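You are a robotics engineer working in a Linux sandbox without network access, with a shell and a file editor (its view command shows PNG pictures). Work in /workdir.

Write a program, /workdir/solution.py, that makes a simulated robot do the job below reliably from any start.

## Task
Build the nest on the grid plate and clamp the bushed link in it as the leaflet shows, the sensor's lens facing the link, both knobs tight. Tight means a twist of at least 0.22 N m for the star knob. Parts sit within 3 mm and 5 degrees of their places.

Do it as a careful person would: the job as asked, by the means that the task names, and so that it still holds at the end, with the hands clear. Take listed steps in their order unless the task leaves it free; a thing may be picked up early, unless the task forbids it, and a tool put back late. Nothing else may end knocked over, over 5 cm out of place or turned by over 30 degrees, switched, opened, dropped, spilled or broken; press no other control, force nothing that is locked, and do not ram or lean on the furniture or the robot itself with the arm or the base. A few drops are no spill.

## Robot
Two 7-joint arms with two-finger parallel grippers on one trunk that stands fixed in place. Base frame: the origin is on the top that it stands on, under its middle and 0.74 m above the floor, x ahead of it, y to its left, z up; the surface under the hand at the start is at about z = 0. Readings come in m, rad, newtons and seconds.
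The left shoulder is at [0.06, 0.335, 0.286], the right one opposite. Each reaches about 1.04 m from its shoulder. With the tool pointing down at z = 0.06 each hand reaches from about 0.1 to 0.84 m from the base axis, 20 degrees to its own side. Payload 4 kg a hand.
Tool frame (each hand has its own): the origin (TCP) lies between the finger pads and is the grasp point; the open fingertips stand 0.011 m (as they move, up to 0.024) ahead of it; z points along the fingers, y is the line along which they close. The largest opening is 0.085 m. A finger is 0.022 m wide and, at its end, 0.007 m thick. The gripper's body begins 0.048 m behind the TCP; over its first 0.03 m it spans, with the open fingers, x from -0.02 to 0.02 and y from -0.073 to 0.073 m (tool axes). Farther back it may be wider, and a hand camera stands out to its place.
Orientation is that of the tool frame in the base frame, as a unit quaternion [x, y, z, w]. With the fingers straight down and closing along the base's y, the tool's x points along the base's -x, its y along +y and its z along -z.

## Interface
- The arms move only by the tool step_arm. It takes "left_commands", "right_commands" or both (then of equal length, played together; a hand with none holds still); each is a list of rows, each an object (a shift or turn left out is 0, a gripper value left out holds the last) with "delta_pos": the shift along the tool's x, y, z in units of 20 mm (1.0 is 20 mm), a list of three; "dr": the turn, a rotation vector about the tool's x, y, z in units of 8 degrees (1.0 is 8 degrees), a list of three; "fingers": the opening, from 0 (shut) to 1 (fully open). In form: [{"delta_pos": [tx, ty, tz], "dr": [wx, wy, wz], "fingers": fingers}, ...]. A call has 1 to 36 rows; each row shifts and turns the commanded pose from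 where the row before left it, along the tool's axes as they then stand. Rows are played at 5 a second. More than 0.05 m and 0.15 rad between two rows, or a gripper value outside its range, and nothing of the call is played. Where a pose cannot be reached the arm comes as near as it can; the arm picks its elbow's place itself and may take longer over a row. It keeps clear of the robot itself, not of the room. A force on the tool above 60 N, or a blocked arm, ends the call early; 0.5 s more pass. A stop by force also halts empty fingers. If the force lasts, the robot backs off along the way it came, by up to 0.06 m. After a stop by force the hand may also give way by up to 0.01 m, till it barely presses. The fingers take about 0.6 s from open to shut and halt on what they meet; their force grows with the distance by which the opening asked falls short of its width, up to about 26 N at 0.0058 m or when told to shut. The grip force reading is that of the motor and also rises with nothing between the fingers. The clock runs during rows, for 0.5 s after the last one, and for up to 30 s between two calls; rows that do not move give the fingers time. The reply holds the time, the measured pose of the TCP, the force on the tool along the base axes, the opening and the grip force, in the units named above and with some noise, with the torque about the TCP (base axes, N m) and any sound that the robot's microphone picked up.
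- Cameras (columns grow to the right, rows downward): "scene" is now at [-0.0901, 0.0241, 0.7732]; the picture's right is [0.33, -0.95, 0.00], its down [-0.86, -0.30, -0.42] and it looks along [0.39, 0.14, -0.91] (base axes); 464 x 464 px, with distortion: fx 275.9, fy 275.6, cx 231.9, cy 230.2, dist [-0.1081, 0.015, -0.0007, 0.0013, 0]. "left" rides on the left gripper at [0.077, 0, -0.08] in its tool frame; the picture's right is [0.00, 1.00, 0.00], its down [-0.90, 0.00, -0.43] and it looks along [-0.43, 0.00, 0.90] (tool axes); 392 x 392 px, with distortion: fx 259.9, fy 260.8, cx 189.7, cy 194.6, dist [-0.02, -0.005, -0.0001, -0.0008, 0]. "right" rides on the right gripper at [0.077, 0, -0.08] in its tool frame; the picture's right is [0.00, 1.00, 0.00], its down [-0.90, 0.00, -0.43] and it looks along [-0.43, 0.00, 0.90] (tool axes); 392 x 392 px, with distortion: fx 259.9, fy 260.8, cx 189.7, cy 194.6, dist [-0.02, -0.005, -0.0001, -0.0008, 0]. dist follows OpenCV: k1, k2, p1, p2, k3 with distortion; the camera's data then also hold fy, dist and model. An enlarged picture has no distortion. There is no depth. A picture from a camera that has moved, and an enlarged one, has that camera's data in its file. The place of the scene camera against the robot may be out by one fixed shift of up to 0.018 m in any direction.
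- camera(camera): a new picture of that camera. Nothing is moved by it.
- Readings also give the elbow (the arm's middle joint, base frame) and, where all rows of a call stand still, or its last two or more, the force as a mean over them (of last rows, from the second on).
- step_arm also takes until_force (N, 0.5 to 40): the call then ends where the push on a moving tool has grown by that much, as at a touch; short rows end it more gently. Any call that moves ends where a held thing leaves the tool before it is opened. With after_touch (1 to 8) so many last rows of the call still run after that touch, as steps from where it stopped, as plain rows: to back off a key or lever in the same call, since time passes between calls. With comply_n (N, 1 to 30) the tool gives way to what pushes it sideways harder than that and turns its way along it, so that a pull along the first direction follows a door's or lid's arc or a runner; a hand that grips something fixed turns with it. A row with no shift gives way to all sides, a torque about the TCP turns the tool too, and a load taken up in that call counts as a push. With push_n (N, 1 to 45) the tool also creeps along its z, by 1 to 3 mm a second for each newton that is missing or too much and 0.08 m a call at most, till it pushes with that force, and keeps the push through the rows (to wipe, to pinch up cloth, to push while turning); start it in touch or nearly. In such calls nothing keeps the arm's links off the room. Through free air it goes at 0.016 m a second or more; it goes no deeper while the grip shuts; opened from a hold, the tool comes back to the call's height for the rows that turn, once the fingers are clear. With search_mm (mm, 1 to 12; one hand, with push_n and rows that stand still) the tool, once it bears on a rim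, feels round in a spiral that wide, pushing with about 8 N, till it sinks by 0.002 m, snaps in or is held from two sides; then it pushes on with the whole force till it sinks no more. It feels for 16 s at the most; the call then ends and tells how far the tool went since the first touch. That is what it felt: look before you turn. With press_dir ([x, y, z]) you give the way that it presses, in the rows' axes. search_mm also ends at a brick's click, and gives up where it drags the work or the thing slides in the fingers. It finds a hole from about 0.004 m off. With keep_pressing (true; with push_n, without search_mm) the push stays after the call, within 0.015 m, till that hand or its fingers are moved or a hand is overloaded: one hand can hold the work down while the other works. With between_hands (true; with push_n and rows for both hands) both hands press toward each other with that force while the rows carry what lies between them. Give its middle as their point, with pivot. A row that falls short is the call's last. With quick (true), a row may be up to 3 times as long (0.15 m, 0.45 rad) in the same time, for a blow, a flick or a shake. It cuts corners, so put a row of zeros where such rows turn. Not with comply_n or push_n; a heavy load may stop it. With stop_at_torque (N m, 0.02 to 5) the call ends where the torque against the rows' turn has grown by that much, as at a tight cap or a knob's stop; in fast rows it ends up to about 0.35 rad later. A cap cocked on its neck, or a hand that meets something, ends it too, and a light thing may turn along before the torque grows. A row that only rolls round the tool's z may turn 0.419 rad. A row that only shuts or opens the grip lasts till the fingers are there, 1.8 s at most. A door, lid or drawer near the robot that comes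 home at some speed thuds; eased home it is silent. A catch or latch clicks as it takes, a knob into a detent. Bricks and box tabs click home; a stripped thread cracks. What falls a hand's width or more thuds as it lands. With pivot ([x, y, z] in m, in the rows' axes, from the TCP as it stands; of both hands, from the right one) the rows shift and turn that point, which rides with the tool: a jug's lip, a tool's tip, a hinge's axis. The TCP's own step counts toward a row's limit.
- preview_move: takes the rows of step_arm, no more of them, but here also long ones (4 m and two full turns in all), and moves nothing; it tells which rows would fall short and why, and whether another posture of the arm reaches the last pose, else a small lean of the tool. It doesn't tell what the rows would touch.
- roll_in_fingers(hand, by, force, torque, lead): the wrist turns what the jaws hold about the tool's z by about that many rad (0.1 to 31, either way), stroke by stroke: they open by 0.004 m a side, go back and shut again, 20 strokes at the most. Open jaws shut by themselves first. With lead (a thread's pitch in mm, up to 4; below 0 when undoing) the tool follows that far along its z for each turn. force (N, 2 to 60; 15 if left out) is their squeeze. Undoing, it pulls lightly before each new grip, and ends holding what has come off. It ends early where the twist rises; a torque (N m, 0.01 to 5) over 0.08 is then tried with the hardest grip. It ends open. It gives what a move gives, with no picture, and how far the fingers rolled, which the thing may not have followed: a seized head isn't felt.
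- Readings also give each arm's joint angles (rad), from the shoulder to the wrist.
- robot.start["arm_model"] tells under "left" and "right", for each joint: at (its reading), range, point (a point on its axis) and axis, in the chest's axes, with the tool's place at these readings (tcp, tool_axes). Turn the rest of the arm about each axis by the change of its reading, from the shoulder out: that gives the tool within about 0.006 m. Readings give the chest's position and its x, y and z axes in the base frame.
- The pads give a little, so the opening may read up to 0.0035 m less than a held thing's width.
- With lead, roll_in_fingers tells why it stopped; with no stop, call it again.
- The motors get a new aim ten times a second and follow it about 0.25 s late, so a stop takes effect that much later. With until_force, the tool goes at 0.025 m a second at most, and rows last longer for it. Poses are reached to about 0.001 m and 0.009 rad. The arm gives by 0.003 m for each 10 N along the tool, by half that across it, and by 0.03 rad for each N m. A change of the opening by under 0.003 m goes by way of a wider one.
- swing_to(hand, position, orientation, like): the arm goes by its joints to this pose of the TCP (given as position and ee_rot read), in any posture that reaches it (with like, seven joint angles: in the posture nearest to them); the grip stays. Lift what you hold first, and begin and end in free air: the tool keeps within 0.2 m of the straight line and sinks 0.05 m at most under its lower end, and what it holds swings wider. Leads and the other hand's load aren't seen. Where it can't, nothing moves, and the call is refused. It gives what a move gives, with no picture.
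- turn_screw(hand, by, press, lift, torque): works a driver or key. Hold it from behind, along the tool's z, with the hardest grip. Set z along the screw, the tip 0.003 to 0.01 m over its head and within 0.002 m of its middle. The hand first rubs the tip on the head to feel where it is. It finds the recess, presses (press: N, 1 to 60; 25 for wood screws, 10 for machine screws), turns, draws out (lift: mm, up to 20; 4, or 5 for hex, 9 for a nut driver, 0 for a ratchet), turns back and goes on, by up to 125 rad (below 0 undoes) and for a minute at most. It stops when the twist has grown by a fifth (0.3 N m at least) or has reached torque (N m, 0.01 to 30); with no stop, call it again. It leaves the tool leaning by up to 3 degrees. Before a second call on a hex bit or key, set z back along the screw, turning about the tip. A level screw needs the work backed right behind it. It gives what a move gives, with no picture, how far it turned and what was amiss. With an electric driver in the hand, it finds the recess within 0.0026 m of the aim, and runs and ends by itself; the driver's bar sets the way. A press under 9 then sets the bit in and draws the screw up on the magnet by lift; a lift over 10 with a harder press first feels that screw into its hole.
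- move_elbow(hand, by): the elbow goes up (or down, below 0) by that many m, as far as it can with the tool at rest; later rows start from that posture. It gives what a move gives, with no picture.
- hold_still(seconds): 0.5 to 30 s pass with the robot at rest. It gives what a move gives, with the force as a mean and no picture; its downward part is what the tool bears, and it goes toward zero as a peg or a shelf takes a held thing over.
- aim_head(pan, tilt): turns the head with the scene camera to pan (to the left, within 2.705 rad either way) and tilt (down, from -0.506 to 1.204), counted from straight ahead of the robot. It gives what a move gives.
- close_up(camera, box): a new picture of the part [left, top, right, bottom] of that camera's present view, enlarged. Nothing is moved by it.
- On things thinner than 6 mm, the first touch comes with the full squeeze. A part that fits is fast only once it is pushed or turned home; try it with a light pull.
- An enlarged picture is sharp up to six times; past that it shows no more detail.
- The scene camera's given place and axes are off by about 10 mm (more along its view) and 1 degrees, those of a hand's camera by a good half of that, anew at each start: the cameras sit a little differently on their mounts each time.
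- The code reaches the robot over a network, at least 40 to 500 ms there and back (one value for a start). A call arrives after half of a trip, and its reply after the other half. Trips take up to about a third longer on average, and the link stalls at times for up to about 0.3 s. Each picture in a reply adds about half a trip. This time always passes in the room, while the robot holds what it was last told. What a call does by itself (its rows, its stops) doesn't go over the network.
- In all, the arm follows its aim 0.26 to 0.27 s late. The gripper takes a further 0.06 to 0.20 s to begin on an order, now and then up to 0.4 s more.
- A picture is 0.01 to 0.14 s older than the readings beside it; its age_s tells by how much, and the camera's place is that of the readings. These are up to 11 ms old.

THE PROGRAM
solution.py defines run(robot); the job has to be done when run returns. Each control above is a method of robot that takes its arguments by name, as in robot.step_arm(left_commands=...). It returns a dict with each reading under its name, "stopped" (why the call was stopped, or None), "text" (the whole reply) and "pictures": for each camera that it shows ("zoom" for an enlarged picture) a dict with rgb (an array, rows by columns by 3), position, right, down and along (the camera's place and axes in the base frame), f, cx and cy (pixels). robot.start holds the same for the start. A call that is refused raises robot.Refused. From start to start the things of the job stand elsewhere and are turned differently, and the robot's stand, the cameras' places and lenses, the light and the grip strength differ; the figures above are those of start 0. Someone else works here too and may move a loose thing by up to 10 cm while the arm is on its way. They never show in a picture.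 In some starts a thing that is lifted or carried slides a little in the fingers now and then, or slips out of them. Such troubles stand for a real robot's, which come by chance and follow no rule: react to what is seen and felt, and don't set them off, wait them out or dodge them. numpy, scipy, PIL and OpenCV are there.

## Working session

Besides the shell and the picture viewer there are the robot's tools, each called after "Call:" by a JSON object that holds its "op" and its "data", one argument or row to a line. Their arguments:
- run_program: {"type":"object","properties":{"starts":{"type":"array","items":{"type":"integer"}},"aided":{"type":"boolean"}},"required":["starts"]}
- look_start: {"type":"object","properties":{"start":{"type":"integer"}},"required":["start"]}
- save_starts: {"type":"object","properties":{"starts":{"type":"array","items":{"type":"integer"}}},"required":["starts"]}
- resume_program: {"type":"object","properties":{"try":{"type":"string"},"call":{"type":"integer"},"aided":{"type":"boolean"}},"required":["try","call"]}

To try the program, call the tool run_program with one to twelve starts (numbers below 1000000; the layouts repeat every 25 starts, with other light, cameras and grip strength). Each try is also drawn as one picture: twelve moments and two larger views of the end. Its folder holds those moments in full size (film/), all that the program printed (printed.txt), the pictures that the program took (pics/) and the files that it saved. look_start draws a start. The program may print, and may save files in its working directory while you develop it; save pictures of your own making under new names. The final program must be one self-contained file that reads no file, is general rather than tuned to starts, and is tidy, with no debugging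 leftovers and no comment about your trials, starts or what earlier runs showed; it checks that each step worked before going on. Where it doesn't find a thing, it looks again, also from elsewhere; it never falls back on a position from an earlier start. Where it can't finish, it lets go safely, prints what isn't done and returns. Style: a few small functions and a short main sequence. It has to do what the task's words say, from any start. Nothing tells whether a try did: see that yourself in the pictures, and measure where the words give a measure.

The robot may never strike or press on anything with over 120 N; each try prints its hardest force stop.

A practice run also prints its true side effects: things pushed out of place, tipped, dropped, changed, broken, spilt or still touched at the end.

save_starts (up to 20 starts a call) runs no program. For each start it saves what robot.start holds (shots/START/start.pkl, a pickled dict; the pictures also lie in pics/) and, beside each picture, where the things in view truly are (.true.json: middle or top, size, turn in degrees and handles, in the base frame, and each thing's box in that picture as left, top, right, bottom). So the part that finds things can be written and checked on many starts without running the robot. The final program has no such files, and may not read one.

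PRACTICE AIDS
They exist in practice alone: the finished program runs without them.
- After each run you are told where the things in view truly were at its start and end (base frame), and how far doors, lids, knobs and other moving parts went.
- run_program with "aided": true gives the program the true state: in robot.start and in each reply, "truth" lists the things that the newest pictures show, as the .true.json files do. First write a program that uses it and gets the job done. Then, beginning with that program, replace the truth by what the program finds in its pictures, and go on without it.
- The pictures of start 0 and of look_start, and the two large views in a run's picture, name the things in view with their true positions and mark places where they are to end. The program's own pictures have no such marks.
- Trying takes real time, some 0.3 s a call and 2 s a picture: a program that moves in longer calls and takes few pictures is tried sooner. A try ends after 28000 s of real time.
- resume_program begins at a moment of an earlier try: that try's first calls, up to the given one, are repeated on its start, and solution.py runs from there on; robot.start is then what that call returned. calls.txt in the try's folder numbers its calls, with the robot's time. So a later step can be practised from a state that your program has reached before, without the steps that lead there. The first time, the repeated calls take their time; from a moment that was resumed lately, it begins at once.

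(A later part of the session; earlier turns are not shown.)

```bash
cd /workdir && cat src/50_room.py src/55_calib.py src/60_find.py src/70_plan.py
```

```text
# ---------------------------------------------------------------- finding the fixed things

def level_grid(middle, half, step, z):
    """A square of points at one height; the first index runs along x."""
    ticks = np.arange(-half, half + step / 2, step)
    x, y = np.meshgrid(middle[0] + ticks, middle[1] + ticks, indexing="ij")
    return np.stack([x, y, np.full(x.shape, z)], -1)


def find_plate(view, middle, half, yaws):
    """The plate's rough pose from the pattern of dark holes, and how clear that pattern is."""
    step = 2.5 * MM
    points = level_grid(middle, half + 0.14, step, PLATE_TOP)
    grey = np.log(sample(view.rgb, view.project(points)).mean(-1) + 10)
    around = np.min([np.roll(ndimage.gaussian_filter(grey, 1.2), (round(7 * np.cos(a)), round(7 * np.sin(a))), (0, 1))
                     for a in np.arange(8) * np.pi / 4], 0)
    dark = np.clip(around - ndimage.gaussian_filter(grey, 1.2), 0, 0.4) * view.inside(view.project(points))
    dark = ndimage.gaussian_filter(ndimage.maximum_filter(dark, 2), 0.7) / 0.4
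    rim, best = int(0.14 / step), (0, None)
    for yaw in yaws:
        offsets = np.round(place(turn("z", yaw), np.c_[HOLES, np.zeros(len(HOLES))] * MM) / step).astype(int)
        score = sum(dark[rim + i:i - rim, rim + j:j - rim] for i, j, _ in offsets) / len(HOLES)
        i, j = np.unravel_index(score.argmax(), score.shape)
        if score[i, j] > best[0]:
            best = score[i, j], shift(*points[rim + i, rim + j]) @ turn("z", yaw)
    return best[1], best[0]


def find_leaflet(view, plate):
    """The leaflet leans behind the plate, facing it; its pose is that of its lower edge."""
    foot = plate @ shift(0.22, 0, -PLATE_TOP)
    poses = [foot @ turn("z", yaw) @ turn("y", LEAFLET_LEAN) for yaw in range(-8, 9, 2)]
    pose = scan(SHAPES["leaflet"], poses, [view], lattice(0.13, 5 * MM), 5 * MM)[0][1]
    return fit(SHAPES["leaflet"], pose, [view], level(0.01, 0.03), 2 * COARSE)


def find_room(cell):
    """Finds the plate, the leaflet and the wall behind it, roughly, with the scene camera."""
    view = View(cell.robot.start["pictures"]["scene"])
    pose, clarity = find_plate(view, (0.3, 0.1), 0.4, range(-90, 90, 2))
    if clarity < 0.35:
        raise Trouble("the grid plate is not in sight")
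    cell.plate = Thing("plate", fit(SHAPES["plate"], pose, [view], level(0.005, 0.03), 1.5 * COARSE)[0])
    leaflet, share = find_leaflet(view, cell.plate.pose)
    wall = cell.plate.pose @ shift(local(cell.plate.pose, leaflet[:3, 3])[0] + LEAFLET_DEPTH)
    cell.fixtures += [cell.plate, Thing("leaflet", leaflet), Thing("slab", wall)]
    return clarity, share


# ---------------------------------------------------------------- calibration on the plate

def viewpoints(arm, target, yaws, tilts, distances, aside=0.0):
    """Tool poses that aim the camera at the target, with (yaw, tilt, distance) of each.

    At yaw 0 the camera is on the side away from the shoulder; at tilt 25 it looks straight down.
    """
    outward = np.degrees(np.arctan2(*(target - arm.linkage.points[0])[1::-1]))
    choices = np.array([(yaw, tilt, distance) for yaw in yaws for tilt in tilts for distance in distances])
    poses = []
    for yaw, tilt, distance in choices:
        pose = turn("z", outward + 180 + yaw) @ DOWN @ turn("y", tilt)
        pose[:3, 3] = target - place(pose @ CAMERA, np.array([aside, -0.08 * distance, distance]))
        poses.append(pose)
    return np.array(poses), choices


def take_viewpoint(arm, poses, costs):
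    """Goes to the cheapest of the poses that the arm can take with ease and room."""
    joints, reached = arm.linkage.solve(poses)
    costs = costs + strain(joints) + 0.3 * np.abs(joints - arm.joints).max(1)
    order = [i for i in np.argsort(costs) if reached[i]][:80]
    if order:
        for i in np.array(order)[arm.gaps(joints[order]).min(1) > 0.02][:3]:
            try:
                arm.travel(poses[i], joints[i])
                return True
            except Trouble as trouble:
                note(f"{trouble}; trying another viewpoint")
    return False


def fit_mount(views, mount, plate, plate_spreads, reaches):
    """Fits the camera's mount and the plate's pose to the holes in all the views."""
    def poses_of(numbers):
        return plate @ nudge(numbers[6:]), [view.given @ mount @ nudge(numbers[:6]) for view in views]

    numbers, share = adjust(SHAPES["plate"], views, poses_of, [0.012] * 3 + [0.015] * 3 + plate_spreads, reaches)
    pose, cameras = poses_of(numbers)
    for view, camera in zip(views, cameras):
        view.pose = camera
    return mount @ nudge(numbers[:6]), pose, share


CALIBRATION_VIEWS = [(-100, 20, 0.34, 0), (-105, -12, 0.22, 0.06), (0, 40, 0.25, -0.08), (0, 10, 0.2, 0.08),
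                     (105, 0, 0.2, -0.06), (100, 30, 0.27, 0.08)]


def calibrate(arm, spread):
    """Looks at the plate from several sides to learn how the hand's camera sits."""
    cell, views = arm.cell, []
    arm.other.park()
    plate = cell.plate.pose
    sense = 1 if arm.joints[6] * arm.linkage.tool[2, 2] * arm.linkage.axes[6, 2] > 0 else -1
    for yaw, tilt, distance, aside in CALIBRATION_VIEWS:
        poses, choices = viewpoints(arm, plate[:3, 3], sense * yaw + np.arange(-60, 61, 15),
                                    tilt + np.arange(-30, 31, 10), [distance, distance + 0.05], aside)
        if not take_viewpoint(arm, poses, np.sum(((choices - (sense * yaw, tilt, distance)) / (20, 10, 0.05)) ** 2, 1)):
            continue
        view = arm.look()
        seen = sight_plate(cell, view)
        if seen is not None:
            views.append((view, seen))
            plate = seen if len(views) == 1 else plate
    if len(views) < 4:
        raise Trouble(f"the {arm.side} camera did not see the plate well")
    solve_mount(cell, arm, views, spread)


def solve_mount(cell, camera, sightings, spread):
    """Finds the mount for which all sightings tell of one plate, then refines it on the edges."""
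    holes = np.c_[GRID, np.zeros(len(GRID))] * MM
    plate_spreads = np.array([spread, spread, min(spread, MM), 0, 0, 2 * spread])
    spreads = np.r_[[0.012] * 3, [0.015] * 3, plate_spreads + 1e-6]

    def misses(numbers):
        mount, plate = nudge(numbers[:6]), cell.plate.pose @ nudge(numbers[6:])
        return np.concatenate([numbers / spreads] + [
            (view.project(place(plate, holes), view.given @ mount) - view.project(place(seen, holes))).ravel()
            for view, seen in sightings])

    numbers = least_squares(misses, np.zeros(12), loss="soft_l1", x_scale=spreads).x
    views = [view for view, _ in sightings]
    camera.mount, cell.plate.pose, share = fit_mount(
        views, nudge(numbers[:6]), cell.plate.pose @ nudge(numbers[6:]), list(plate_spreads), FINE)
    if share < 0.55:
        raise Trouble("a camera could not be calibrated")
    top = place(cell.plate.pose, lattice(0.09, 0.01))
    camera.white = np.median(np.vstack([sample(view.rgb, view.project(top[view.sees(top)])) for view in views]), 0)


def sight_plate(cell, view):
    """Where the view alone puts the plate; None if it does not show it clearly."""
    plate = cell.plate.pose
    rough, clarity = find_plate(view, plate[:2, 3], 0.06, heading(plate) + np.arange(-4, 5))
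    if clarity < 0.4:
        return None
    return fit(SHAPES["plate"], rough, [view], [0.005, 0.005, 0.012, 0.015, 0.015, 0.03], np.r_[6 * MM, 5 * MM, COARSE])[0]


def calibrate_scene(cell):
    view = cell.look(cell.plate.pose[:3, 3], 0.2)
    seen = sight_plate(cell, view)
    if seen is None:
        raise Trouble("the scene camera did not see the plate well")
    solve_mount(cell, cell, [(view, seen)], 0.0)


# ---------------------------------------------------------------- recognising the loose things

WORK_AREA = np.array([[-0.36, -0.62], [0.39, 0.62]])       # in the plate's frame
SURE = 0.55         # the share of an outline that has to be met


def ground(cell, points, but=None):
    """The height of what lies under each point: the bench, the plate, the board or the stand."""
    heights = np.zeros(len(points))
    for thing in cell.obstacles():
        if thing.kind in ("plate", "board", "stand") and thing is not but:
            x, y, _ = local(thing.pose, points).T
            for x0, x1, y0, y1, _, top in thing.shape.boxes:
                over = (x > x0) & (x < x1) & (y > y0) & (y < y1)
                heights[over] = np.maximum(heights[over], thing.pose[2, 3] + top)
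    return heights


def rested(cell, kind, pose):
    """The pose, raised or lowered till the thing rests on the ground."""
    shape = SHAPES[kind]
    points = place(pose, np.vstack([shape.edges[:, :3], [0, 0, 0]]))
    heights = np.zeros(len(points)) if KINDS[kind].tint == "blue" else ground(cell, points)
    drop = np.min(points[:, 2] - heights)
    for stand in cell.of_kind("stand") if kind == "washer" and lean(pose) < 1 else ():
        if np.hypot(*(np.abs(local(stand.pose, pose[:3, 3])[:2]) - (0.03, 0))) < 7 * MM:
            drop = pose[2, 3] - 8 * MM
    return shift(z=-drop) @ pose


def bench_points(cell, step):
    """A grid of points on the ground all over the work area."""
    x, y = np.meshgrid(*[np.arange(low, high, step) for low, high in WORK_AREA.T], indexing="ij")
    points = place(cell.plate.pose, np.stack([x, y, 0 * x], -1))
    points[..., 2] = ground(cell, points.reshape(-1, 3)).reshape(x.shape)
    return points


def seeds(cell, view, kind):
    """Points on the ground behind which the view shows an unexplained patch of the kind's paint."""
    step, tint = 3 * MM, KINDS[kind].tint
    points = bench_points(cell, step)
    pixels = view.project(points)
    paint = sample(view.tints[tint], pixels) * view.inside(pixels)
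    if kind == "pad":
        paint += 0.5 * sample(view.tints["pale"], pixels) * (ndimage.maximum_filter(paint, 5) > 0.5)
    painted = paint > 0.1
    spots = points[painted] + 3 * MM * UP
    view.things = cell.obstacles()
    open_ = view.sees(spots, 2.5 * MM)
    for thing, holes, radius in [(cell.plate, GRID, 12)] + [(board, BOARD_HOLES, 9) for board in cell.of_kind("board")]:
        spans = np.linalg.norm(local(thing.pose, spots)[:, None, :2] - np.array(holes) * MM, axis=-1)
        open_ &= (spans.min(1) > radius * MM) | (tint in ("yellow", "orange"))
    paint[painted] *= open_ & ((tint != "blue") | (spots[:, 2] < 4 * MM))
    blur = np.clip(0.3 * np.sqrt(np.prod(np.sort(SHAPES[kind].size)[1:])), 6 * MM, 0.02)
    paint = ndimage.gaussian_filter(paint, blur / step)
    peaks = (paint == ndimage.maximum_filter(paint, int(3 * blur / step))) & (paint > 0.2)
    return points[peaks][np.argsort(-paint[peaks])[:6]]


def attitudes(kind, upright):
    """The ways a thing may be turned: upright, or any other way that it can come to rest."""
    period, length = KINDS[kind].period, SHAPES[kind].size.max()
    step = np.clip(np.degrees(0.014 / length), 4, 15)
    if upright:
        return [turn("z", yaw) for yaw in np.arange(0, period or 1, step)]
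    if kind == "link":
        leans = [turn("y", a) @ turn("x", b) for a in (-16, 0, 16) for b in (-35, 0, 35, 90, -90, 165)]
    elif kind == "strap":
        leans = [turn("x", a) @ turn("y", b) for a in (0, 12, 25, 40) for b in (0, 45, 90, 135)]
    else:
        leans = [turn("y", a) @ turn("z", b) for a in ((15, 35, 60, 90) if kind == "washer" else range(15, 181, 19))
                 for b in {"sensor": (0, 22, 45, 68), "knob": (0, 30)}.get(kind, [0])]
    return [turn("z", yaw) @ pose for pose in leans for yaw in np.arange(0, 360, 1.3 * step)]


def spreads_for(kind, upright, wide=1.0):
    """How far a fit may move a thing, along and about its own axes."""
    spin = 0.1 * bool(KINDS[kind].period)
    return wide * np.array(level(4 * MM, spin) if upright else [4 * MM] * 3 + [0.15, 0.15, spin])


def refit(kind, pose, views, upright, reaches=COARSE):
    return fit(SHAPES[kind], pose, views, spreads_for(kind, upright), reaches, axes=pose)


def in_sight(view, kind, pose):
    """The share of a thing's outline that the view shows."""
    return view.sees(place(pose, SHAPES[kind].outline(local(pose, view.eye))[:, :3])).mean()


def filled(views, kind, pose):
    """How much of the thing's picture has its paint."""
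    core = place(pose, SHAPES[kind].core)
    values = np.concatenate([sample(view.tints[KINDS[kind].tint], view.project(core))[view.sees(core)] for view in views])
    return values.sum() / (len(values) + 1)


def recognise(cell, views, kind, seed, upright):
    """The best reading of a patch in the first view as a thing of this kind: (share, pose) or None."""
    shape, sight = SHAPES[kind], views[0].eye - seed
    poses = []
    for attitude in attitudes(kind, upright):
        pose = attitude @ shift(*-shape.middle * (kind != "link", kind != "link", 1))
        height = rested(cell, kind, shift(*seed) @ pose)[2, 3] - pose[2, 3] - seed[2]
        poses.append(rested(cell, kind, shift(*seed + sight * height / sight[2]) @ pose))
    step = np.clip(0.05 * shape.size.max(), 2.5 * MM, 5 * MM)
    slides = lattice(max(0.014, 0.4 * shape.size.max()), step, 0 if upright or len(views) < 2 else 3 * step)
    for view in views:
        view.things = cell.obstacles()
    readings = []
    for merit, pose in scan(shape, poses, views, slides, step, KINDS[kind].tint)[:2 if upright else 5]:
        if merit > 0.4:
            pose, share = refit(kind, rested(cell, kind, pose) if upright else pose, views, upright)
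            fill, shown = filled(views, kind, pose), max(in_sight(view, kind, pose) for view in views)
            if fill > (0.2 if KINDS[kind].tint in ("pale", "black") else 0.4) and shown > (0.4 if kind == "board" else 0.6):
                readings.append((share, pose, fill, shown, merit))
    return max(readings, key=lambda reading: reading[0], default=None)


# ---------------------------------------------------------------- planning grips

# How a kind may be gripped (mm, degrees): the turn of the closing line from the part's y axis,
# the width there, the height of the grip's middle, how far the tips reach past it, and a cost.
ROUND = range(0, 360, 15)
GRIPS = {
    "pad": [(0, 23.8, 27, 9, 0), (0, 23.8, 28, 6, 1), (0, 23.8, 28, 3, 3)],
    "pin": [(0, 23.8, 27, 9, 0), (0, 23.8, 28, 6, 1), (0, 23.8, 28, 3, 3)],
    "post": [(0, 19.8, 42, 11, 0), (0, 19.8, 46, 6, 1), (0, 19.8, 34, 6, 1), (0, 19.8, 40, 3, 3)],
    "sensor": [(yaw, 21.6, height, bite, cost) for yaw in (90, 270)
               for height, bite, cost in ((46, 10, 0), (52, 7, 0.5), (40, 4, 2), (28, 5, 2))]
              + [(yaw, 19.8, 28, bite, cost) for yaw in (0, 180) for bite, cost in ((8, 5), (4, 6))],
    "link": [(yaw, 48, 27, bite, cost) for yaw in (90, 270) for bite, cost in ((8, 0), (5, 2))]
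            + [(yaw, 48, 27, 8, 1) for yaw in (45, 135, 225, 315)],
    "bush": [(0, 35.8, 31, 4, 0), (0, 35.8, 31, 2, 3)],
    "strap": [(90, 24, 7, 4.5, 0), (90, 24, 8, 3, 3)],
    "washer": [(0, 26, 4, 2.8, 0)],
    "knob": [(0, 33.4, 15, 6, 0)],
}
# The turns about its own axis that leave a part as it is.
SPINS = {"pad": ROUND, "pin": ROUND, "post": ROUND, "bush": ROUND, "washer": ROUND,
         "sensor": [0], "link": [0], "strap": [0, 180], "knob": range(0, 360, 60)}
HOVER = 0.05


class Hold:
    """A grip: the tool's pose in the part's frame, the part's width and the opening to come with."""

    def __init__(self, grip, tilt, play):
        yaw, width, height, bite, cost = grip
        self.width, self.opening, self.tilt = width * MM, (width + play) * MM, tilt
        self.pose = (turn("z", yaw) @ shift(z=height * MM) @ DOWN @ turn("y", tilt)
                     @ shift(z=bite * MM - tip_ahead(self.width)))
        self.cost = cost + (tilt / 25) ** 2 + 0.1 * abs(tilt) / 10 + (play < 8)
        self.balls = gripper_balls(self.opening)
        self.balls[:, 2] += tip_ahead(self.width) - tip_ahead(self.opening)


@cache
def holds(kind):
    """The ways to hold a part that keep the open fingers off the part itself, best first."""
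    options = [Hold(grip, tilt, play) for grip in GRIPS[kind] for tilt in range(-70, 71, 10) for play in (10, 5)]
    itself = [Thing(kind, np.eye(4))]
    return sorted((hold for hold in options if clearance(carried(hold.balls, hold.pose[None]), itself) > 1.5 * MM),
                  key=lambda hold: hold.cost)


def crowding(gaps, far=0.02):
    """The cost of passing close to things; without end where a gap is too small."""
    cost = lambda gap: (3 * MM / np.clip(gap, 1e-4, far)) ** 1.5
    return np.sum(np.where(gaps > 0.7 * MM, cost(gaps) - cost(far), np.inf), -1)


def rate_poses(arm, part, hold, poses, limit):
    """The postures for holding the part in these poses, coming from above, and their costs."""
    tools, things = poses @ hold.pose, [thing for thing in arm.cell.obstacles() if thing is not part]
    joints, costs = np.zeros((len(tools), 7)), np.full(len(tools), np.inf)
    gaps = clearance(carried(hold.balls, tools), things, 0.02)
    good = np.flatnonzero(crowding(gaps) < limit)
    if len(good):
        joints[good], reached = arm.linkage.solve(tools[good])
        good = good[reached & (strain(joints[good]) < limit)]
    if len(good):
        above, reached = arm.linkage.solve(shift(z=HOVER) @ tools[good], joints[good])
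        gaps = np.min([gaps[good]] + [clearance(carried(hold.balls, shift(z=z) @ tools[good]), things, 0.02)
                                      for z in (0.012, 0.03)], 0)
        limbs = arm.gaps(np.vstack([joints[good], above]), hold.balls[hold.balls[:, 3] > 40 * MM], part)
        limbs = crowding(limbs / 4, 0.04 / 4).reshape(2, -1).max(0)
        costs[good] = np.where(reached, crowding(gaps) + limbs + np.maximum(strain(joints[good]), strain(above)), np.inf)
    return joints, costs


class Plan:
    """How an arm takes a part (spun about its own axis) and brings it to a target pose."""

    def __init__(self, cost, arm, hold, spin, target):
        self.cost, self.arm, self.hold, self.spin, self.target = cost, arm, hold, spin, target


def plan_transfer(cell, part, targets, most_tilt=70, extras=0.0, limit=30.0):
    """The best plan to bring the part to one of the target poses, which may cost extra; or None."""
    spins = np.array([turn("z", spin) for spin in SPINS[part.kind]])
    best = None
    for hold in holds(part.kind):
        for arm in cell.arms:
            base = hold.cost + 0.3 * arm.parked
            if base + 0.7 > limit or abs(hold.tilt) > most_tilt:
                continue
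            starts, start_costs = rate_poses(arm, part, hold, part.pose @ spins, limit - base)
            if base + start_costs.min() > limit:
                continue
            ends, end_costs = rate_poses(arm, part, hold, targets, limit - base - start_costs.min())
            moves = 0.1 * np.abs(starts[:, None] - ends).max(-1) + 0.05 * np.abs(starts - arm.joints).max(1)[:, None]
            costs = base + start_costs[:, None] + end_costs + extras + moves
            i, j = np.unravel_index(costs.argmin(), costs.shape)
            if costs[i, j] < limit:
                limit, best = costs[i, j], Plan(costs[i, j], arm, hold, spins[i], targets[j])
    return best
```

```bash
cd /workdir && cat dev/x3.py dev/rec.py dev/lv.py dev/truth.py dev/t3.py dev/load.py
```

```text
exec(open('/workdir/dev/truth.py').read())
ENTRY={'pad':14,'pin':14,'post':14,'sensor':14,'link':22,'bush':25.5,'strap':28,'washer':16,'knob':10}
def gather(cell):
    for t in cell.readings.get('truth',[]):
        x=truth_thing(t)
        if x and not any(p.kind==x.kind and apart(p.pose,x.pose)<.015 for p in cell.parts): cell.parts.append(x)
def st(arm,name,goal=None):
    r=arm.cell.readings
    e='' if goal is None else 'err %s %s'%(np.round((arm.pose[:3,3]-goal[:3,3])*1000,2),np.round(np.degrees(twist_of(arm.pose@inverse(goal))[3:]),2))
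    print('    ',name,'t',r['t'],e,'F',r[arm.side+'_force'],'T',r[arm.side+'_torque'],'open',r[arm.side+'_opening'],r[arm.side+'_finger_force'],r['stopped'],flush=True)
def pick(cell,part,plan):
    arm=plan.arm; arm.other.park()
    goal=part.pose@plan.spin@plan.hold.pose
    arm.travel(shift(z=HOVER)@goal,opening=plan.hold.opening)
    TAG[0]='hover '+part.kind
    arm.look()
    v=arm.look(part.middle,part.shape.radius+.015)
    new,share=fit(part.shape,part.pose,[v],level(.003,0 if len(SPINS[part.kind])>6 else .1))
    print('    refit',(new[:3,3]-part.pose[:3,3])*1000,round(heading(new)-heading(part.pose),1),round(share,2)); part.pose=new
    goal=part.pose@plan.spin@plan.hold.pose
    arm.settle(shift(z=HOVER)@goal); st(arm,'hover',shift(z=HOVER)@goal)
    arm.glide(goal,step=.005,until_force=5,rests=2); st(arm,'down',goal)
    arm.settle(goal); st(arm,'settled',goal)
    arm.set_fingers(0); st(arm,'shut',goal)
    arm.load=part; arm.grip=inverse(arm.pose)@part.pose@plan.spin
    arm.glide(shift(z=HOVER)@goal,step=.01,rests=2); st(arm,'up')
    inhand(arm)
def inhand(arm):
    part=arm.load; pose=arm.pose@arm.grip
    TAG[0]='hand '+part.kind
    v=arm.look(place(pose,part.shape.middle),min(part.shape.radius+.012,.09))
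    pose=v.tool@arm.grip
    new,share=fit(part.shape,pose,[v],[.003,.0005,.003,.01,.08,.08 if part.kind=='link' else 0],COARSE[1:],axes=v.tool)
    d=place(inverse(v.tool)@new,part.shape.middle)-place(arm.grip,part.shape.middle)
    print('    inhand',d*1000,np.degrees(twist_of(inverse(v.tool)@new@inverse(arm.grip))[3:]),round(share,2))
def put(cell,plan):
    arm=plan.arm; part=arm.load; e=ENTRY[part.kind]*MM
    goal=plan.target@inverse(arm.grip)
    arm.travel(shift(z=e+.025)@goal)
    arm.settle(shift(z=e+.004)@goal); st(arm,'over',shift(z=e+.004)@goal)
    inhand(arm)
    arm.glide(shift(z=-.001)@goal,step=.002,until_force=6,rests=2); st(arm,'in',goal)
    print('      ',cell.readings['text'][:0])
    if part.kind=='knob':
        for k in range(4):
            r=cell.call('roll_in_fingers',hand=arm.side,by=20,force=20,torque=.35,lead=1.25); st(arm,'roll',goal); print(r['text'][:900])
            if r['stopped']: break
    elif arm.pose[2,3]-goal[2,3]>.0015:
        down=(arm.pose[:3,:3].T@-UP).tolist()
        arm.play([],rests=3,push_n=20,search_mm=3,press_dir=down); st(arm,'search',goal); print(cell.readings['text'][:700])
    arm.set_fingers(plan.hold.opening); st(arm,'open',goal)
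    part.pose=plan.target; part.placed=True; arm.load=None
    arm.glide(shift(z=HOVER)@goal,step=.01,rests=2)
    TAG[0]='placed '+part.kind
    v=arm.look(part.middle,part.shape.radius+.015)
    new,share=fit(part.shape,part.pose,[v],[.001,.001,.003,.02,.02,0 if len(SPINS[part.kind])>6 else .1])
    print('    placed',(new[:3,3]-part.pose[:3,3])*1000,round(lean(new),1),round(heading(new)-heading(part.pose),1),round(share,2))
def run(robot):
    cell=Cell(robot); t0=_tm.time()
    try:
        find_room(cell); gather(cell)
        L,R=cell.arms
        TAG[0]='cal'
        old=cell.plate.pose.copy()
        calibrate(R,0.03); calibrate(L,0.001)
        P=cell.plate.pose.copy()
        for f in cell.fixtures[-2:]: f.pose=shift(*(P[:3,3]-old[:3,3]))@f.pose
        cell.fixtures+=[Thing('stud',P@shift(x*MM,y*MM)) for x,y in STUDS]
        TAG[0]='survey'
        for X,Y in((.2,.33),(-.05,.42),(-.25,.3)):
            t=place(P,np.array([X,Y,-.02]))
            poses,ch=viewpoints(L,t,range(-120,121,30),(5,15,25),(.36,))
            if take_viewpoint(L,poses,((ch[:,1]-20)/10)**2): L.look(); gather(cell)
        L.park()
        TAG[0]='scene'
        cell.look(P[:3,3],.18)
        for X in(-.12,.18):
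            for Y in(-.4,-.1,.2,.45): cell.look(place(P,np.array([X,Y,-.02])),.22); gather(cell)
        print([p.kind for p in cell.parts])
        for kind,s in SEATS:
            part=[p for p in cell.parts if p.kind==kind and not p.placed][0]
            plan=plan_transfer(cell,part,np.array([P@s@turn('z',a) for a in SPINS[kind]]),0 if kind=='knob' else 70)
            print(kind,part.pose[:3,3],plan.arm.side,'cost %.1f tilt %d'%(plan.cost,plan.hold.tilt),_tm.strftime('%H:%M:%S'))
            pick(cell,part,plan); put(cell,plan)
        plan.arm.park()
    finally:
        save(cell); print('real',_tm.time()-t0,_tm.strftime('%H:%M:%S'),'\n'*60)

# ---- dev only
import pickle as _pk, time as _tm
np.set_printoptions(suppress=True,linewidth=200,precision=3)
LOG=[]; TRUTH={}
def _keep(cam,v,cell):
    v.cam=cam
    LOG.append(dict(cam=cam,tag=TAG[0],pic=LASTPIC[0],given=v.given.copy(),pose=v.pose.copy(),tool=getattr(v,'tool',None),t=cell.readings['t'],
        rd={k:x for k,x in cell.readings.items() if k not in('pictures','arm_model','text')},
        things=[(t.kind,t.pose.copy(),t.placed) for t in cell.obstacles()],
        grips={a.side:(a.load.kind,a.grip.copy()) for a in cell.arms if a.load is not None}))
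    return v
TAG=['']; LASTPIC=[None]
_pic=Cell.picture
def _p(self,*a,**k):
    LASTPIC[0]=_pic(self,*a,**k); return LASTPIC[0]
Cell.picture=_p
_al=Arm.look
Arm.look=lambda self,*a,**k:_keep(self.side,_al(self,*a,**k),self.cell)
_cl=Cell.look
Cell.look=lambda self,*a,**k:_keep('scene',_cl(self,*a,**k),self)
_tr=Arm.travel
def _travel(self,goal,joints=None,*a,**k):
    t=self.cell.readings['t']; _tr(self,goal,joints,*a,**k)
    print('  travel',self.side,goal[:3,3],'off %.1f'%(self.off(goal)*1000),'dt %.1f'%(self.cell.readings['t']-t),self.reading('joint angles'),'' if joints is None else 'dq %.2f'%np.abs(joints-self.reading('joint angles')).max())
Arm.travel=_travel
def save(cell,**k):
    _pk.dump(dict(log=LOG,mounts={a.side:a.mount for a in cell.arms},scene=cell.mount,plate=cell.plate.pose,start=cell.robot.start,**k),open('log.pkl','wb'))
exec(open('/workdir/dev/truth.py').read())
class R0: pass
def views_of(run):
    d=pickle.load(open(f'/workdir/runs/{run}/log.pkl','rb')); out=[]
    r=R0(); r.start=d['start']; cell=Cell(r); cell.plate=Thing('plate',d['plate']); d['cell']=cell
    cell.fixtures=[cell.plate if k=='plate' else Thing(k,p) for k,p,_ in d['log'][-1]['things'] if k not in KINDS]
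    top=place(cell.plate.pose,lattice(.09,.01)); W={}
    for e in d['log']:
        v=View(e['pic']); v.e=e; v.tag=e['tag']; v.cam=e['cam']; v.zoom=not np.any(v.dist); cell.readings.update(e['rd'])
        if e['cam']=='scene':
            if v.zoom and 'scene' not in W:
                solve_mount(cell,cell,[(v,sight_plate(cell,v))],0.); W['scene']=cell.white
            v.pose=v.given@cell.mount; v.limbs=np.vstack([a.limbs() for a in cell.arms])
        else:
            a=cell.arms[e['cam']=='right']
            v.tool=e['tool']; v.given=e['given']; v.pose=v.given@d['mounts'][e['cam']]
            v.hand=[fingers(v.tool,a.opening)]; v.limbs=np.vstack([a.linkage.limb_balls(a.joints[None])[0,:12],a.other.limbs()])
            if e['cam'] not in W: W[e['cam']]=np.median(sample(v.rgb,v.project(top)),0)
        v.white=W.get(e['cam'],v.white); out.append(v)
    return d,out
def truths(V):
    out=[]
    for v in V:
        for t in v.e['rd'].get('truth',[]):
            x=truth_thing(t)
            if x and not any(p.kind==x.kind and np.linalg.norm(p.middle-x.middle)<.015 for p in out): out.append(x)
    return out
NAMES={'pad':'pad','pin':'pin','post':'post','sensor':'sensor','link':'link','bush':'bush','strap':'strap','knob':'knob','washer':'washer','stand':'stand','board':'board'}
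def truth_thing(t):
    k=t['name'].split()[-1]
    if k not in NAMES: return None
    c=np.array(t['centre']); yaw=t['yaw']; tilt=t.get('tilt',0)
    R=turn('z',yaw)
    if tilt>20: R=R@turn('y',tilt)
    pose=shift(*c)@R@shift(*-SHAPES[k].middle)
    if tilt<=20: pose[2,3]=t['foot_top_z'][0] if 'foot_top_z' in t else 0
    return Thing(k,pose)
def truth_cell(s):
    cell=Cell(Fake(s)); find_room(cell)
    p=cell.plate.pose
    cell.plate.pose=shift(.2337,.191,.032)@turn('z',-45) if s==13 else shift(round((p[0,3]-.03)/.05)*.05+.03,round(p[1,3]/.05)*.05,.032)
    for f in cell.fixtures[-2:]: f.pose=shift(*(cell.plate.pose[:3,3]-p[:3,3]))@f.pose
    cell.fixtures+=[Thing('stud',cell.plate.pose@shift(x*MM,y*MM)) for x,y in STUDS]
    th={}
    for c in ('scene','left','right'):
        for t in json.load(open(f'/workdir/shots/{s}/pics/000_{c}.true.json'))['things']: th[(t['name'],tuple(t['centre']))]=t
    cell.parts=[x for x in map(truth_thing,th.values()) if x]
    if not any(x.kind=='board' for x in cell.parts): cell.parts.append(Thing('board',cell.plate.pose@shift(-.005,.295,-.032)@turn('z',90)))
    for a,sg in zip(cell.arms,(1,-1)): a.rest=np.array([a.linkage.axes[0,2]*sg*np.radians(80),0,0,2,0,1.14,0])
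    return cell
exec(open('/workdir/dev/load.py').read()); exec(open('/workdir/dev/lv.py').read())
for run in sys.argv[1:]:
    d,V=views_of(run); cell=d['cell']
    V=[v for v in V if v.tag=='survey' or v.tag=='scene' and v.zoom]; T=truths(V)
    print(run,len(V),twist_of(cell.mount)*1000,[(t.kind) for t in T if lean(t.pose)>5])
    for kind in KINDS:
        t0=time.time(); R=[];n=0
        for v in V:
            for s in seeds(cell,v,kind):
                n+=1; r=recognise(cell,[v],kind,s,True)
                if r:
                    x=Thing(kind,r[1]); e=min([np.linalg.norm(x.middle-t.middle) for t in T if t.kind==kind],default=1)
                    R.append((r[0],e,v.cam[0],x,r))
        R.sort(key=lambda r:-r[0])
        for r in R:
            if r[0]>SURE and len(cell.of_kind(kind))<KINDS[kind].count and all(np.linalg.norm(r[3].middle-p.middle)>.02 for p in cell.parts) and r[1]<.012: cell.parts.append(r[3])
        print(' ',kind,len(cell.of_kind(kind)),'/',sum(t.kind==kind for t in T),n,'seeds %.1fs'%(time.time()-t0),'OK',' '.join('%s%.2f(%.0f)'%(r[2],r[0],r[1]*1000) for r in R if r[1]<.012),'BAD',' '.join('%s%.2f/%.2f'%(r[2],r[0],r[4][2]) for r in R if r[1]>=.012 and r[0]>.3)[:80])
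import glob,pickle,sys,json,time
sys.path.insert(0,'/workdir')
from mont import mont
for f in sorted(glob.glob('/workdir/src/[0-8]*.py')): exec(compile(open(f).read(),f,'exec'))
np.set_printoptions(suppress=True,linewidth=170,precision=3)
class Fake:
    def __init__(s,n): s.start=pickle.load(open(f'/workdir/shots/{n}/start.pkl','rb'))
def draw(v,items,k=2,im=None):
    if im is None: im=cv2.resize(v.rgb[...,::-1].astype(np.uint8),None,fx=k,fy=k,interpolation=cv2.INTER_CUBIC)
    for shape,pose in items:
        _,px,_=seen_outline(v,shape,pose)
        for u in px: cv2.circle(im,tuple(np.round((u+.5)*k-.5).astype(int)),1 if k>1.5 else 0,(255,0,255),-1)
    return im
```

View /workdir/start0/pics/000_scene.png

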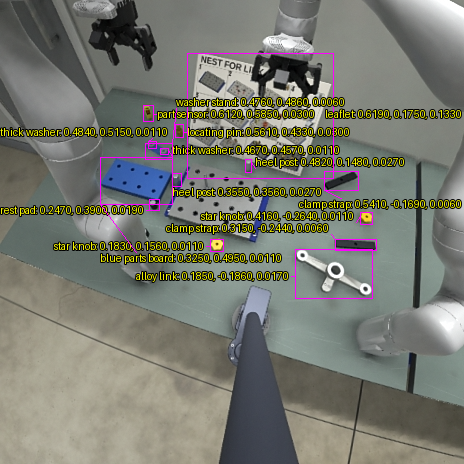

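```bash
cd /workdir && cat lay.py && python3 lay.py | cut -c1-420; ls v | head -80; cat mont.py
```

```text
import json,glob,collections
for s in range(20):
    th={}
    for c in ('scene','left','right'):
        for t in json.load(open(f'shots/{s}/pics/000_{c}.true.json'))['things']:
            th[(t['name'],tuple(t['centre']))]=t
    d=collections.defaultdict(list)
    for (n,c),t in sorted(th.items()): d[n].append(f"({c[0]:.3f},{c[1]:.3f},{c[2]:.3f}|{t['yaw']:.0f})")
    print(s,'; '.join(f"{n.split()[-1]} {''.join(v)}" for n,v in d.items()))
0 link (0.185,-0.186,0.017|-103); board (0.325,0.495,0.011|-90); strap (0.315,-0.244,0.006|13)(0.541,-0.169,0.006|42); post (0.355,0.356,0.027|-50)(0.482,0.148,0.027|15); leaflet (0.619,0.175,0.133|-93); pin (0.561,0.433,0.030|92); bush (0.325,0.672,0.018|-85); sensor (0.612,0.585,0.030|-53); pad (0.247,0.390,0.019|144); knob (0.183,0.156,0.011|83)(0.416,-0.264,0.011|-97); washer (0.467,0.457,0.011|-107)(0.484,0.515,
1 link (0.177,-0.151,0.017|60); strap (0.358,-0.079,0.006|-4)(0.448,-0.064,0.006|-49); post (0.168,0.188,0.027|-56)(0.484,0.382,0.027|-78); leaflet (0.622,0.161,0.133|-89); pin (0.471,0.303,0.030|52)(0.572,0.485,0.030|-151); bush (0.189,0.241,0.018|-12); sensor (0.490,0.181,0.030|119); pad (0.151,0.358,0.019|40)(0.498,0.483,0.019|-109); knob (0.352,-0.228,0.011|163)(0.466,-0.218,0.011|13); washer (0.416,0.409,0.011|-
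2 link (0.299,-0.186,0.017|-101); strap (0.156,-0.124,0.006|-22)(0.401,-0.059,0.006|0); post (0.116,0.274,0.027|-90)(0.156,0.362,0.027|10); pin (0.450,0.522,0.030|-169)(0.515,0.426,0.030|65); bush (0.428,0.308,0.018|49); sensor (0.422,0.235,0.030|112); pad (0.264,0.307,0.019|-45)(0.401,0.584,0.019|8)(0.463,0.395,0.019|142); knob (0.131,0.154,0.011|-34)(0.406,-0.176,0.011|49); washer (0.390,0.469,0.011|-96)(0.397,0.52
3 link (0.191,-0.027,0.017|-72); board (0.325,0.495,0.011|-90); strap (0.379,-0.104,0.006|-176)(0.596,-0.145,0.006|-72); post (0.475,0.666,0.027|45); pin (0.355,0.653,0.012|4)(0.512,0.522,0.030|-46); bush (0.463,0.173,0.018|-148); pad (0.385,0.371,0.019|-156)(0.403,0.641,0.019|-32)(0.455,0.397,0.019|150); knob (0.438,-0.097,0.011|-120)(0.450,-0.206,0.011|121); washer (0.456,0.472,0.011|-94)(0.460,0.532,0.011|-94); st
4 link (0.112,-0.027,0.017|-87); board (0.275,0.495,0.011|-90); strap (0.332,-0.101,0.006|145)(0.394,-0.259,0.006|163); post (0.198,0.665,0.027|-158)(0.420,0.272,0.027|-62); leaflet (0.570,0.174,0.133|-90); pin (0.463,0.673,0.030|48); bush (0.057,0.574,0.018|30); sensor (0.388,0.645,0.030|52); pad (0.404,0.377,0.019|-53)(0.560,0.511,0.019|-23); knob (0.243,-0.203,0.011|-163)(0.505,-0.114,0.011|-14); washer (0.386,0.5
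5 link (0.233,-0.262,0.017|89); strap (0.311,-0.138,0.006|2)(0.417,0.257,0.006|-1); post (0.370,0.613,0.027|103)(0.436,0.414,0.027|-100); leaflet (0.564,0.150,0.133|-90); pin (0.297,0.580,0.030|-172); bush (0.111,0.199,0.018|-84); sensor (0.190,0.347,0.030|-79); pad (0.419,0.577,0.019|-169)(0.504,0.447,0.019|-82); knob (0.358,-0.296,0.011|172)(0.484,-0.162,0.011|123); washer (0.372,0.424,0.011|-81)(0.381,0.365,0.011|
6 link (0.175,-0.093,0.017|-71); board (0.325,0.495,0.011|-90); strap (0.299,-0.066,0.006|-165)(0.490,-0.122,0.006|20); post (0.400,0.424,0.027|-94)(0.426,0.529,0.013|-92); pin (0.442,0.385,0.030|-4); bush (0.509,0.561,0.018|100); sensor (0.114,0.269,0.030|9); pad (0.248,0.374,0.019|-131)(0.471,0.629,0.019|-141)(0.520,0.445,0.019|-73); knob (0.323,-0.244,0.011|-14)(0.392,-0.261,0.011|-13); washer (0.435,0.505,0.011|-
7 link (0.099,-0.126,0.017|171); strap (0.296,-0.093,0.006|-131)(0.364,-0.293,0.006|-121); post (0.411,0.199,0.027|-11)(0.431,0.431,0.027|26); leaflet (0.562,0.196,0.133|-89); pin (0.423,0.483,0.012|82)(0.427,0.361,0.030|-73); sensor (0.273,0.318,0.016|68); pad (0.169,0.374,0.019|99)(0.485,0.463,0.019|-65)(0.560,0.487,0.019|48); knob (0.264,-0.207,0.011|-102)(0.429,-0.058,0.011|-82); washer (0.385,0.455,0.011|-90)(0.
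8 link (0.141,-0.046,0.017|-95); strap (0.265,-0.086,0.006|-2)(0.423,-0.104,0.006|162); post (0.472,0.346,0.027|-8)(0.544,0.467,0.027|157); pin (0.598,0.614,0.030|156); bush (0.456,0.631,0.018|48); sensor (0.324,0.364,0.022|27); pad (0.142,0.328,0.019|-4)(0.168,0.248,0.019|49)(0.193,0.330,0.019|155); knob (0.318,-0.268,0.011|22)(0.627,-0.170,0.011|-112); washer (0.446,0.493,0.011|-121)(0.476,0.545,0.011|-121); stand 
9 link (0.249,-0.191,0.017|-112); strap (0.378,-0.060,0.006|-14)(0.536,-0.094,0.006|-105); post (0.161,0.298,0.027|-178)(0.214,0.298,0.027|-137); pin (0.245,0.655,0.030|6)(0.583,0.575,0.030|84); bush (0.457,0.355,0.018|-80); sensor (0.448,0.418,0.030|74); pad (0.182,0.394,0.019|67)(0.225,0.495,0.019|-125)(0.361,0.661,0.019|34); knob (0.253,-0.028,0.011|71)(0.459,0.185,0.011|-13); washer (0.431,0.543,0.011|-77)(0.444,
10 link (0.248,-0.144,0.017|-89); board (0.325,0.495,0.011|-90); strap (0.129,0.166,0.006|21)(0.460,-0.019,0.006|174); post (0.414,0.417,0.027|112); pin (0.216,0.434,0.012|-86)(0.347,0.356,0.030|-10); bush (0.271,0.685,0.018|-132); sensor (0.447,0.293,0.030|95); pad (0.456,0.354,0.019|21)(0.474,0.410,0.019|131); knob (0.353,-0.304,0.011|-53)(0.522,-0.142,0.011|-49); washer (0.482,0.536,0.011|-99)(0.491,0.595,0.011|-9
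11 link (0.184,-0.113,0.017|-75); strap (0.305,-0.049,0.006|-173)(0.368,-0.309,0.006|49); post (0.187,0.241,0.027|-84)(0.207,0.365,0.027|35); pin (0.435,0.625,0.030|141)(0.520,0.543,0.030|-136); bush (0.501,0.642,0.018|161); pad (0.156,0.322,0.019|68)(0.158,0.194,0.019|46)(0.252,0.643,0.019|-70); knob (0.353,-0.171,0.011|52)(0.475,0.046,0.011|-63); washer (0.446,0.532,0.011|-78)(0.459,0.473,0.011|-78); stand (0.452,0
12 link (0.180,-0.076,0.017|-71); strap (0.304,-0.209,0.006|-169)(0.311,-0.021,0.006|3); post (0.236,0.752,0.027|169)(0.289,0.689,0.027|2); pin (0.426,0.431,0.030|-121)(0.433,0.521,0.030|-162); bush (0.367,0.723,0.018|80); sensor (0.422,0.299,0.030|111); pad (0.405,0.352,0.019|120)(0.509,0.537,0.019|93)(0.603,0.533,0.019|167); knob (0.403,0.029,0.011|-64)(0.447,-0.127,0.011|49); washer (0.431,0.638,0.011|-73)(0.448,0
13 link (-0.116,0.105,0.017|37); strap (0.097,-0.037,0.006|-34)(0.171,-0.134,0.006|31); post (0.303,0.480,0.027|149)(0.348,0.532,0.027|-52); pin (0.423,0.282,0.030|-8)(0.481,0.258,0.030|-143); bush (0.271,0.410,0.018|40); sensor (0.423,0.154,0.030|177); pad (0.443,0.213,0.019|101)(0.588,0.527,0.019|-39)(0.617,0.463,0.019|-131); knob (-0.021,-0.108,0.011|-48)(0.251,-0.197,0.011|-35); washer (0.584,0.308,0.011|-163)(0.
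14 link (0.218,-0.061,0.017|96); strap (0.390,-0.036,0.006|-154)(0.561,-0.067,0.006|-42); post (0.210,0.690,0.027|-100)(0.651,0.509,0.027|166); pin (0.145,0.340,0.030|160)(0.273,0.649,0.030|-94); bush (0.182,0.143,0.018|-68); sensor (0.425,0.380,0.030|16); pad (0.350,0.666,0.019|168)(0.469,0.283,0.019|28)(0.511,0.599,0.019|-51); knob (0.335,-0.216,0.011|61)(0.418,-0.198,0.011|-164); washer (0.423,0.545,0.011|-86)(0.4
15 link (0.342,-0.335,0.017|14); strap (0.091,-0.186,0.006|59)(0.292,-0.177,0.006|24); post (0.388,0.569,0.027|-172)(0.420,0.169,0.027|-121); pin (0.004,0.399,0.030|-12)(0.451,0.324,0.030|177); bush (0.300,0.602,0.018|93); sensor (0.478,0.400,0.030|-2); pad (0.155,0.311,0.019|-19)(0.246,0.319,0.014|8)(0.423,0.243,0.019|133); knob (0.121,0.155,0.011|134)(0.425,-0.160,0.011|-128); washer (0.370,0.501,0.011|-83)(0.377,0
16 link (0.172,-0.088,0.017|-110); board (0.275,0.545,0.011|-90); strap (0.311,-0.040,0.006|-25)(0.500,-0.023,0.006|-112); post (0.408,0.457,0.027|55); leaflet (0.575,0.289,0.133|-90); pin (0.530,0.663,0.030|122); bush (0.595,0.569,0.018|76); sensor (0.085,0.227,0.030|147); pad (0.152,0.289,0.019|-130)(0.434,0.336,0.019|137); knob (0.428,-0.210,0.011|94)(0.533,-0.146,0.011|134); washer (0.381,0.553,0.011|-113)(0.405,
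17 link (0.190,-0.024,0.017|101); board (0.325,0.545,0.011|-90); strap (0.307,-0.023,0.006|22)(0.465,-0.235,0.006|-65); post (0.478,0.329,0.027|-95)(0.486,0.378,0.027|44); pin (0.427,0.594,0.017|-70); bush (0.481,0.475,0.018|-10); sensor (0.426,0.462,0.030|-162); pad (0.150,0.223,0.019|-110)(0.236,0.485,0.019|-130)(0.505,0.531,0.019|40); knob (0.340,-0.153,0.011|-168)(0.392,0.017,0.011|163); washer (0.451,0.594,0.011
18 link (0.218,-0.143,0.017|84); strap (0.365,-0.107,0.006|37)(0.436,-0.248,0.006|-22); post (0.346,0.504,0.027|150)(0.366,0.579,0.027|-120); pin (0.127,0.274,0.030|-114)(0.447,0.382,0.030|-104); bush (0.462,0.485,0.018|-110); sensor (0.537,0.392,0.030|-88); pad (0.173,0.302,0.019|58)(0.258,0.638,0.019|130)(0.379,0.382,0.019|58); knob (0.275,-0.306,0.011|163)(0.537,-0.134,0.011|-73); washer (0.387,0.494,0.011|-88)(0.
19 link (0.225,-0.058,0.017|-72); board (0.325,0.495,0.011|-90); strap (0.376,-0.112,0.006|161)(0.472,0.014,0.006|25); leaflet (0.626,0.161,0.133|-90); pin (0.163,0.169,0.030|-36)(0.521,0.419,0.030|173); bush (0.443,0.657,0.018|-49); sensor (0.572,0.417,0.030|-73); pad (0.198,0.252,0.019|-107)(0.304,0.356,0.019|21)(0.564,0.588,0.019|-129); knob (0.494,-0.084,0.011|-3)(0.545,-0.225,0.011|-65); washer (0.467,0.445,0.01
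a.png
b.png
m_bush.png
m_knob.png
m_pad.png
m_pin.png
m_post.png
m_strap.png
m_washer.png
sc7.png
sc8.png
su7.png
su8.png
import sys, cv2, numpy as np
def mont(files, out, cols=2, scale=1.0):
    ims=[cv2.imread(f) if isinstance(f,str) else f for f in files]
    ims=[cv2.resize(i,None,fx=scale,fy=scale,interpolation=cv2.INTER_CUBIC if scale>1 else cv2.INTER_AREA) for i in ims]
    h=max(i.shape[0] for i in ims); w=max(i.shape[1] for i in ims)
    rows=(len(ims)+cols-1)//cols
    M=np.zeros((rows*h,cols*w,3),np.uint8)
    for k,i in enumerate(ims):
        M[k//cols*h:k//cols*h+i.shape[0],k%cols*w:k%cols*w+i.shape[1]]=i
    cv2.imwrite(out,M)
if __name__=="__main__":
    mont(sys.argv[4:],sys.argv[1],int(sys.argv[2]),float(sys.argv[3]))
```

```bash
cd /workdir && ls runs/007_start0 | head; ls runs/007_start0/pics | wc -l; python3 -c "
import json
d=json.load(open('shots/7/pics/000_scene.true.json'))
for t in d['things']: print(t)
print({k:v for k,v in d.items() if k!='things'})
"
```

```text
calls.txt
film
film.png
log.pkl
pics
printed.txt
solution.py
214
{'name': 'rest pad', 'centre': [0.56, 0.487, 0.019], 'size': [0.024, 0.024, 0.038], 'yaw': 48.0, 'tilt': 0, 'foot_top_z': [0.0, 0.038], 'box': [175, 140, 181, 148]}
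{'name': 'rest pad', 'centre': [0.169, 0.374, 0.019], 'size': [0.024, 0.024, 0.038], 'yaw': 99.0, 'tilt': 0, 'foot_top_z': [0.0, 0.038], 'box': [158, 222, 166, 230]}
{'name': 'rest pad', 'centre': [0.485, 0.463, 0.019], 'size': [0.024, 0.024, 0.038], 'yaw': -65.0, 'tilt': 0, 'foot_top_z': [0.0, 0.038], 'box': [173, 153, 179, 162]}
{'name': 'part sensor', 'centre': [0.273, 0.318, 0.016], 'size': [0.022, 0.022, 0.06], 'yaw': 68.0, 'tilt': 82, 'foot_top_z': [-0.002, 0.035], 'box': [182, 200, 195, 214]}
{'name': 'locating pin', 'centre': [0.423, 0.483, 0.012], 'size': [0.024, 0.024, 0.06], 'yaw': 82.0, 'tilt': 90, 'foot_top_z': [-0.002, 0.026], 'box': [161, 163, 171, 175]}
{'name': 'locating pin', 'centre': [0.427, 0.361, 0.03], 'size': [0.024, 0.024, 0.06], 'yaw': -73.0, 'tilt': 0, 'foot_top_z': [0.0, 0.06], 'box': [189, 166, 195, 177]}
{'name': 'heel post', 'centre': [0.411, 0.199, 0.027], 'size': [0.02, 0.02, 0.054], 'yaw': -11.0, 'tilt': 0, 'foot_top_z': [0.0, 0.054], 'box': [226, 179, 231, 190]}
{'name': 'heel post', 'centre': [0.431, 0.431, 0.027], 'size': [0.02, 0.02, 0.054], 'yaw': 26.0, 'tilt': 0, 'foot_top_z': [0.0, 0.054], 'box': [173, 162, 180, 173]}
{'name': 'alloy link', 'centre': [0.099, -0.126, 0.017], 'size': [0.234, 0.088, 0.034], 'yaw': 171.0, 'tilt': 0, 'foot_top_z': [0.0, 0.034], 'box': [278, 259, 313, 324]}
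{'name': 'clamp strap', 'centre': [0.296, -0.093, 0.006], 'size': [0.024, 0.124, 0.012], 'yaw': -131.0, 'tilt': 0, 'foot_top_z': [0.0, 0.012], 'box': [278, 223, 309, 244]}
{'name': 'thick washer', 'centre': [0.385, 0.515, 0.011], 'size': [0.026, 0.026, 0.006], 'yaw': -90.0, 'tilt': 0, 'foot_top_z': [0.008, 0.014]}
{'name': 'clamp strap', 'centre': [0.364, -0.293, 0.006], 'size': [0.024, 0.124, 0.012], 'yaw': -121.0, 'tilt': 0, 'foot_top_z': [0.0, 0.012], 'box': [335, 221, 361, 246]}
{'name': 'thick washer', 'centre': [0.385, 0.455, 0.011], 'size': [0.026, 0.026, 0.006], 'yaw': -90.0, 'tilt': 0, 'foot_top_z': [0.008, 0.014]}
{'name': 'star knob', 'centre': [0.264, -0.207, 0.011], 'size': [0.036, 0.036, 0.022], 'yaw': -102.0, 'tilt': 0, 'foot_top_z': [0.0, 0.022], 'box': [318, 245, 329, 255]}
{'name': 'star knob', 'centre': [0.429, -0.058, 0.011], 'size': [0.036, 0.036, 0.022], 'yaw': -82.0, 'tilt': 0, 'foot_top_z': [0.0, 0.022], 'box': [288, 196, 298, 206]}
{'name': 'leaflet', 'centre': [0.562, 0.196, 0.133], 'size': [0.42, 0.193, 0.265], 'yaw': -89.0, 'tilt': 0, 'foot_top_z': [0.0, 0.265], 'box': [186, 89, 300, 192]}
{'time_s': 0.0}
```

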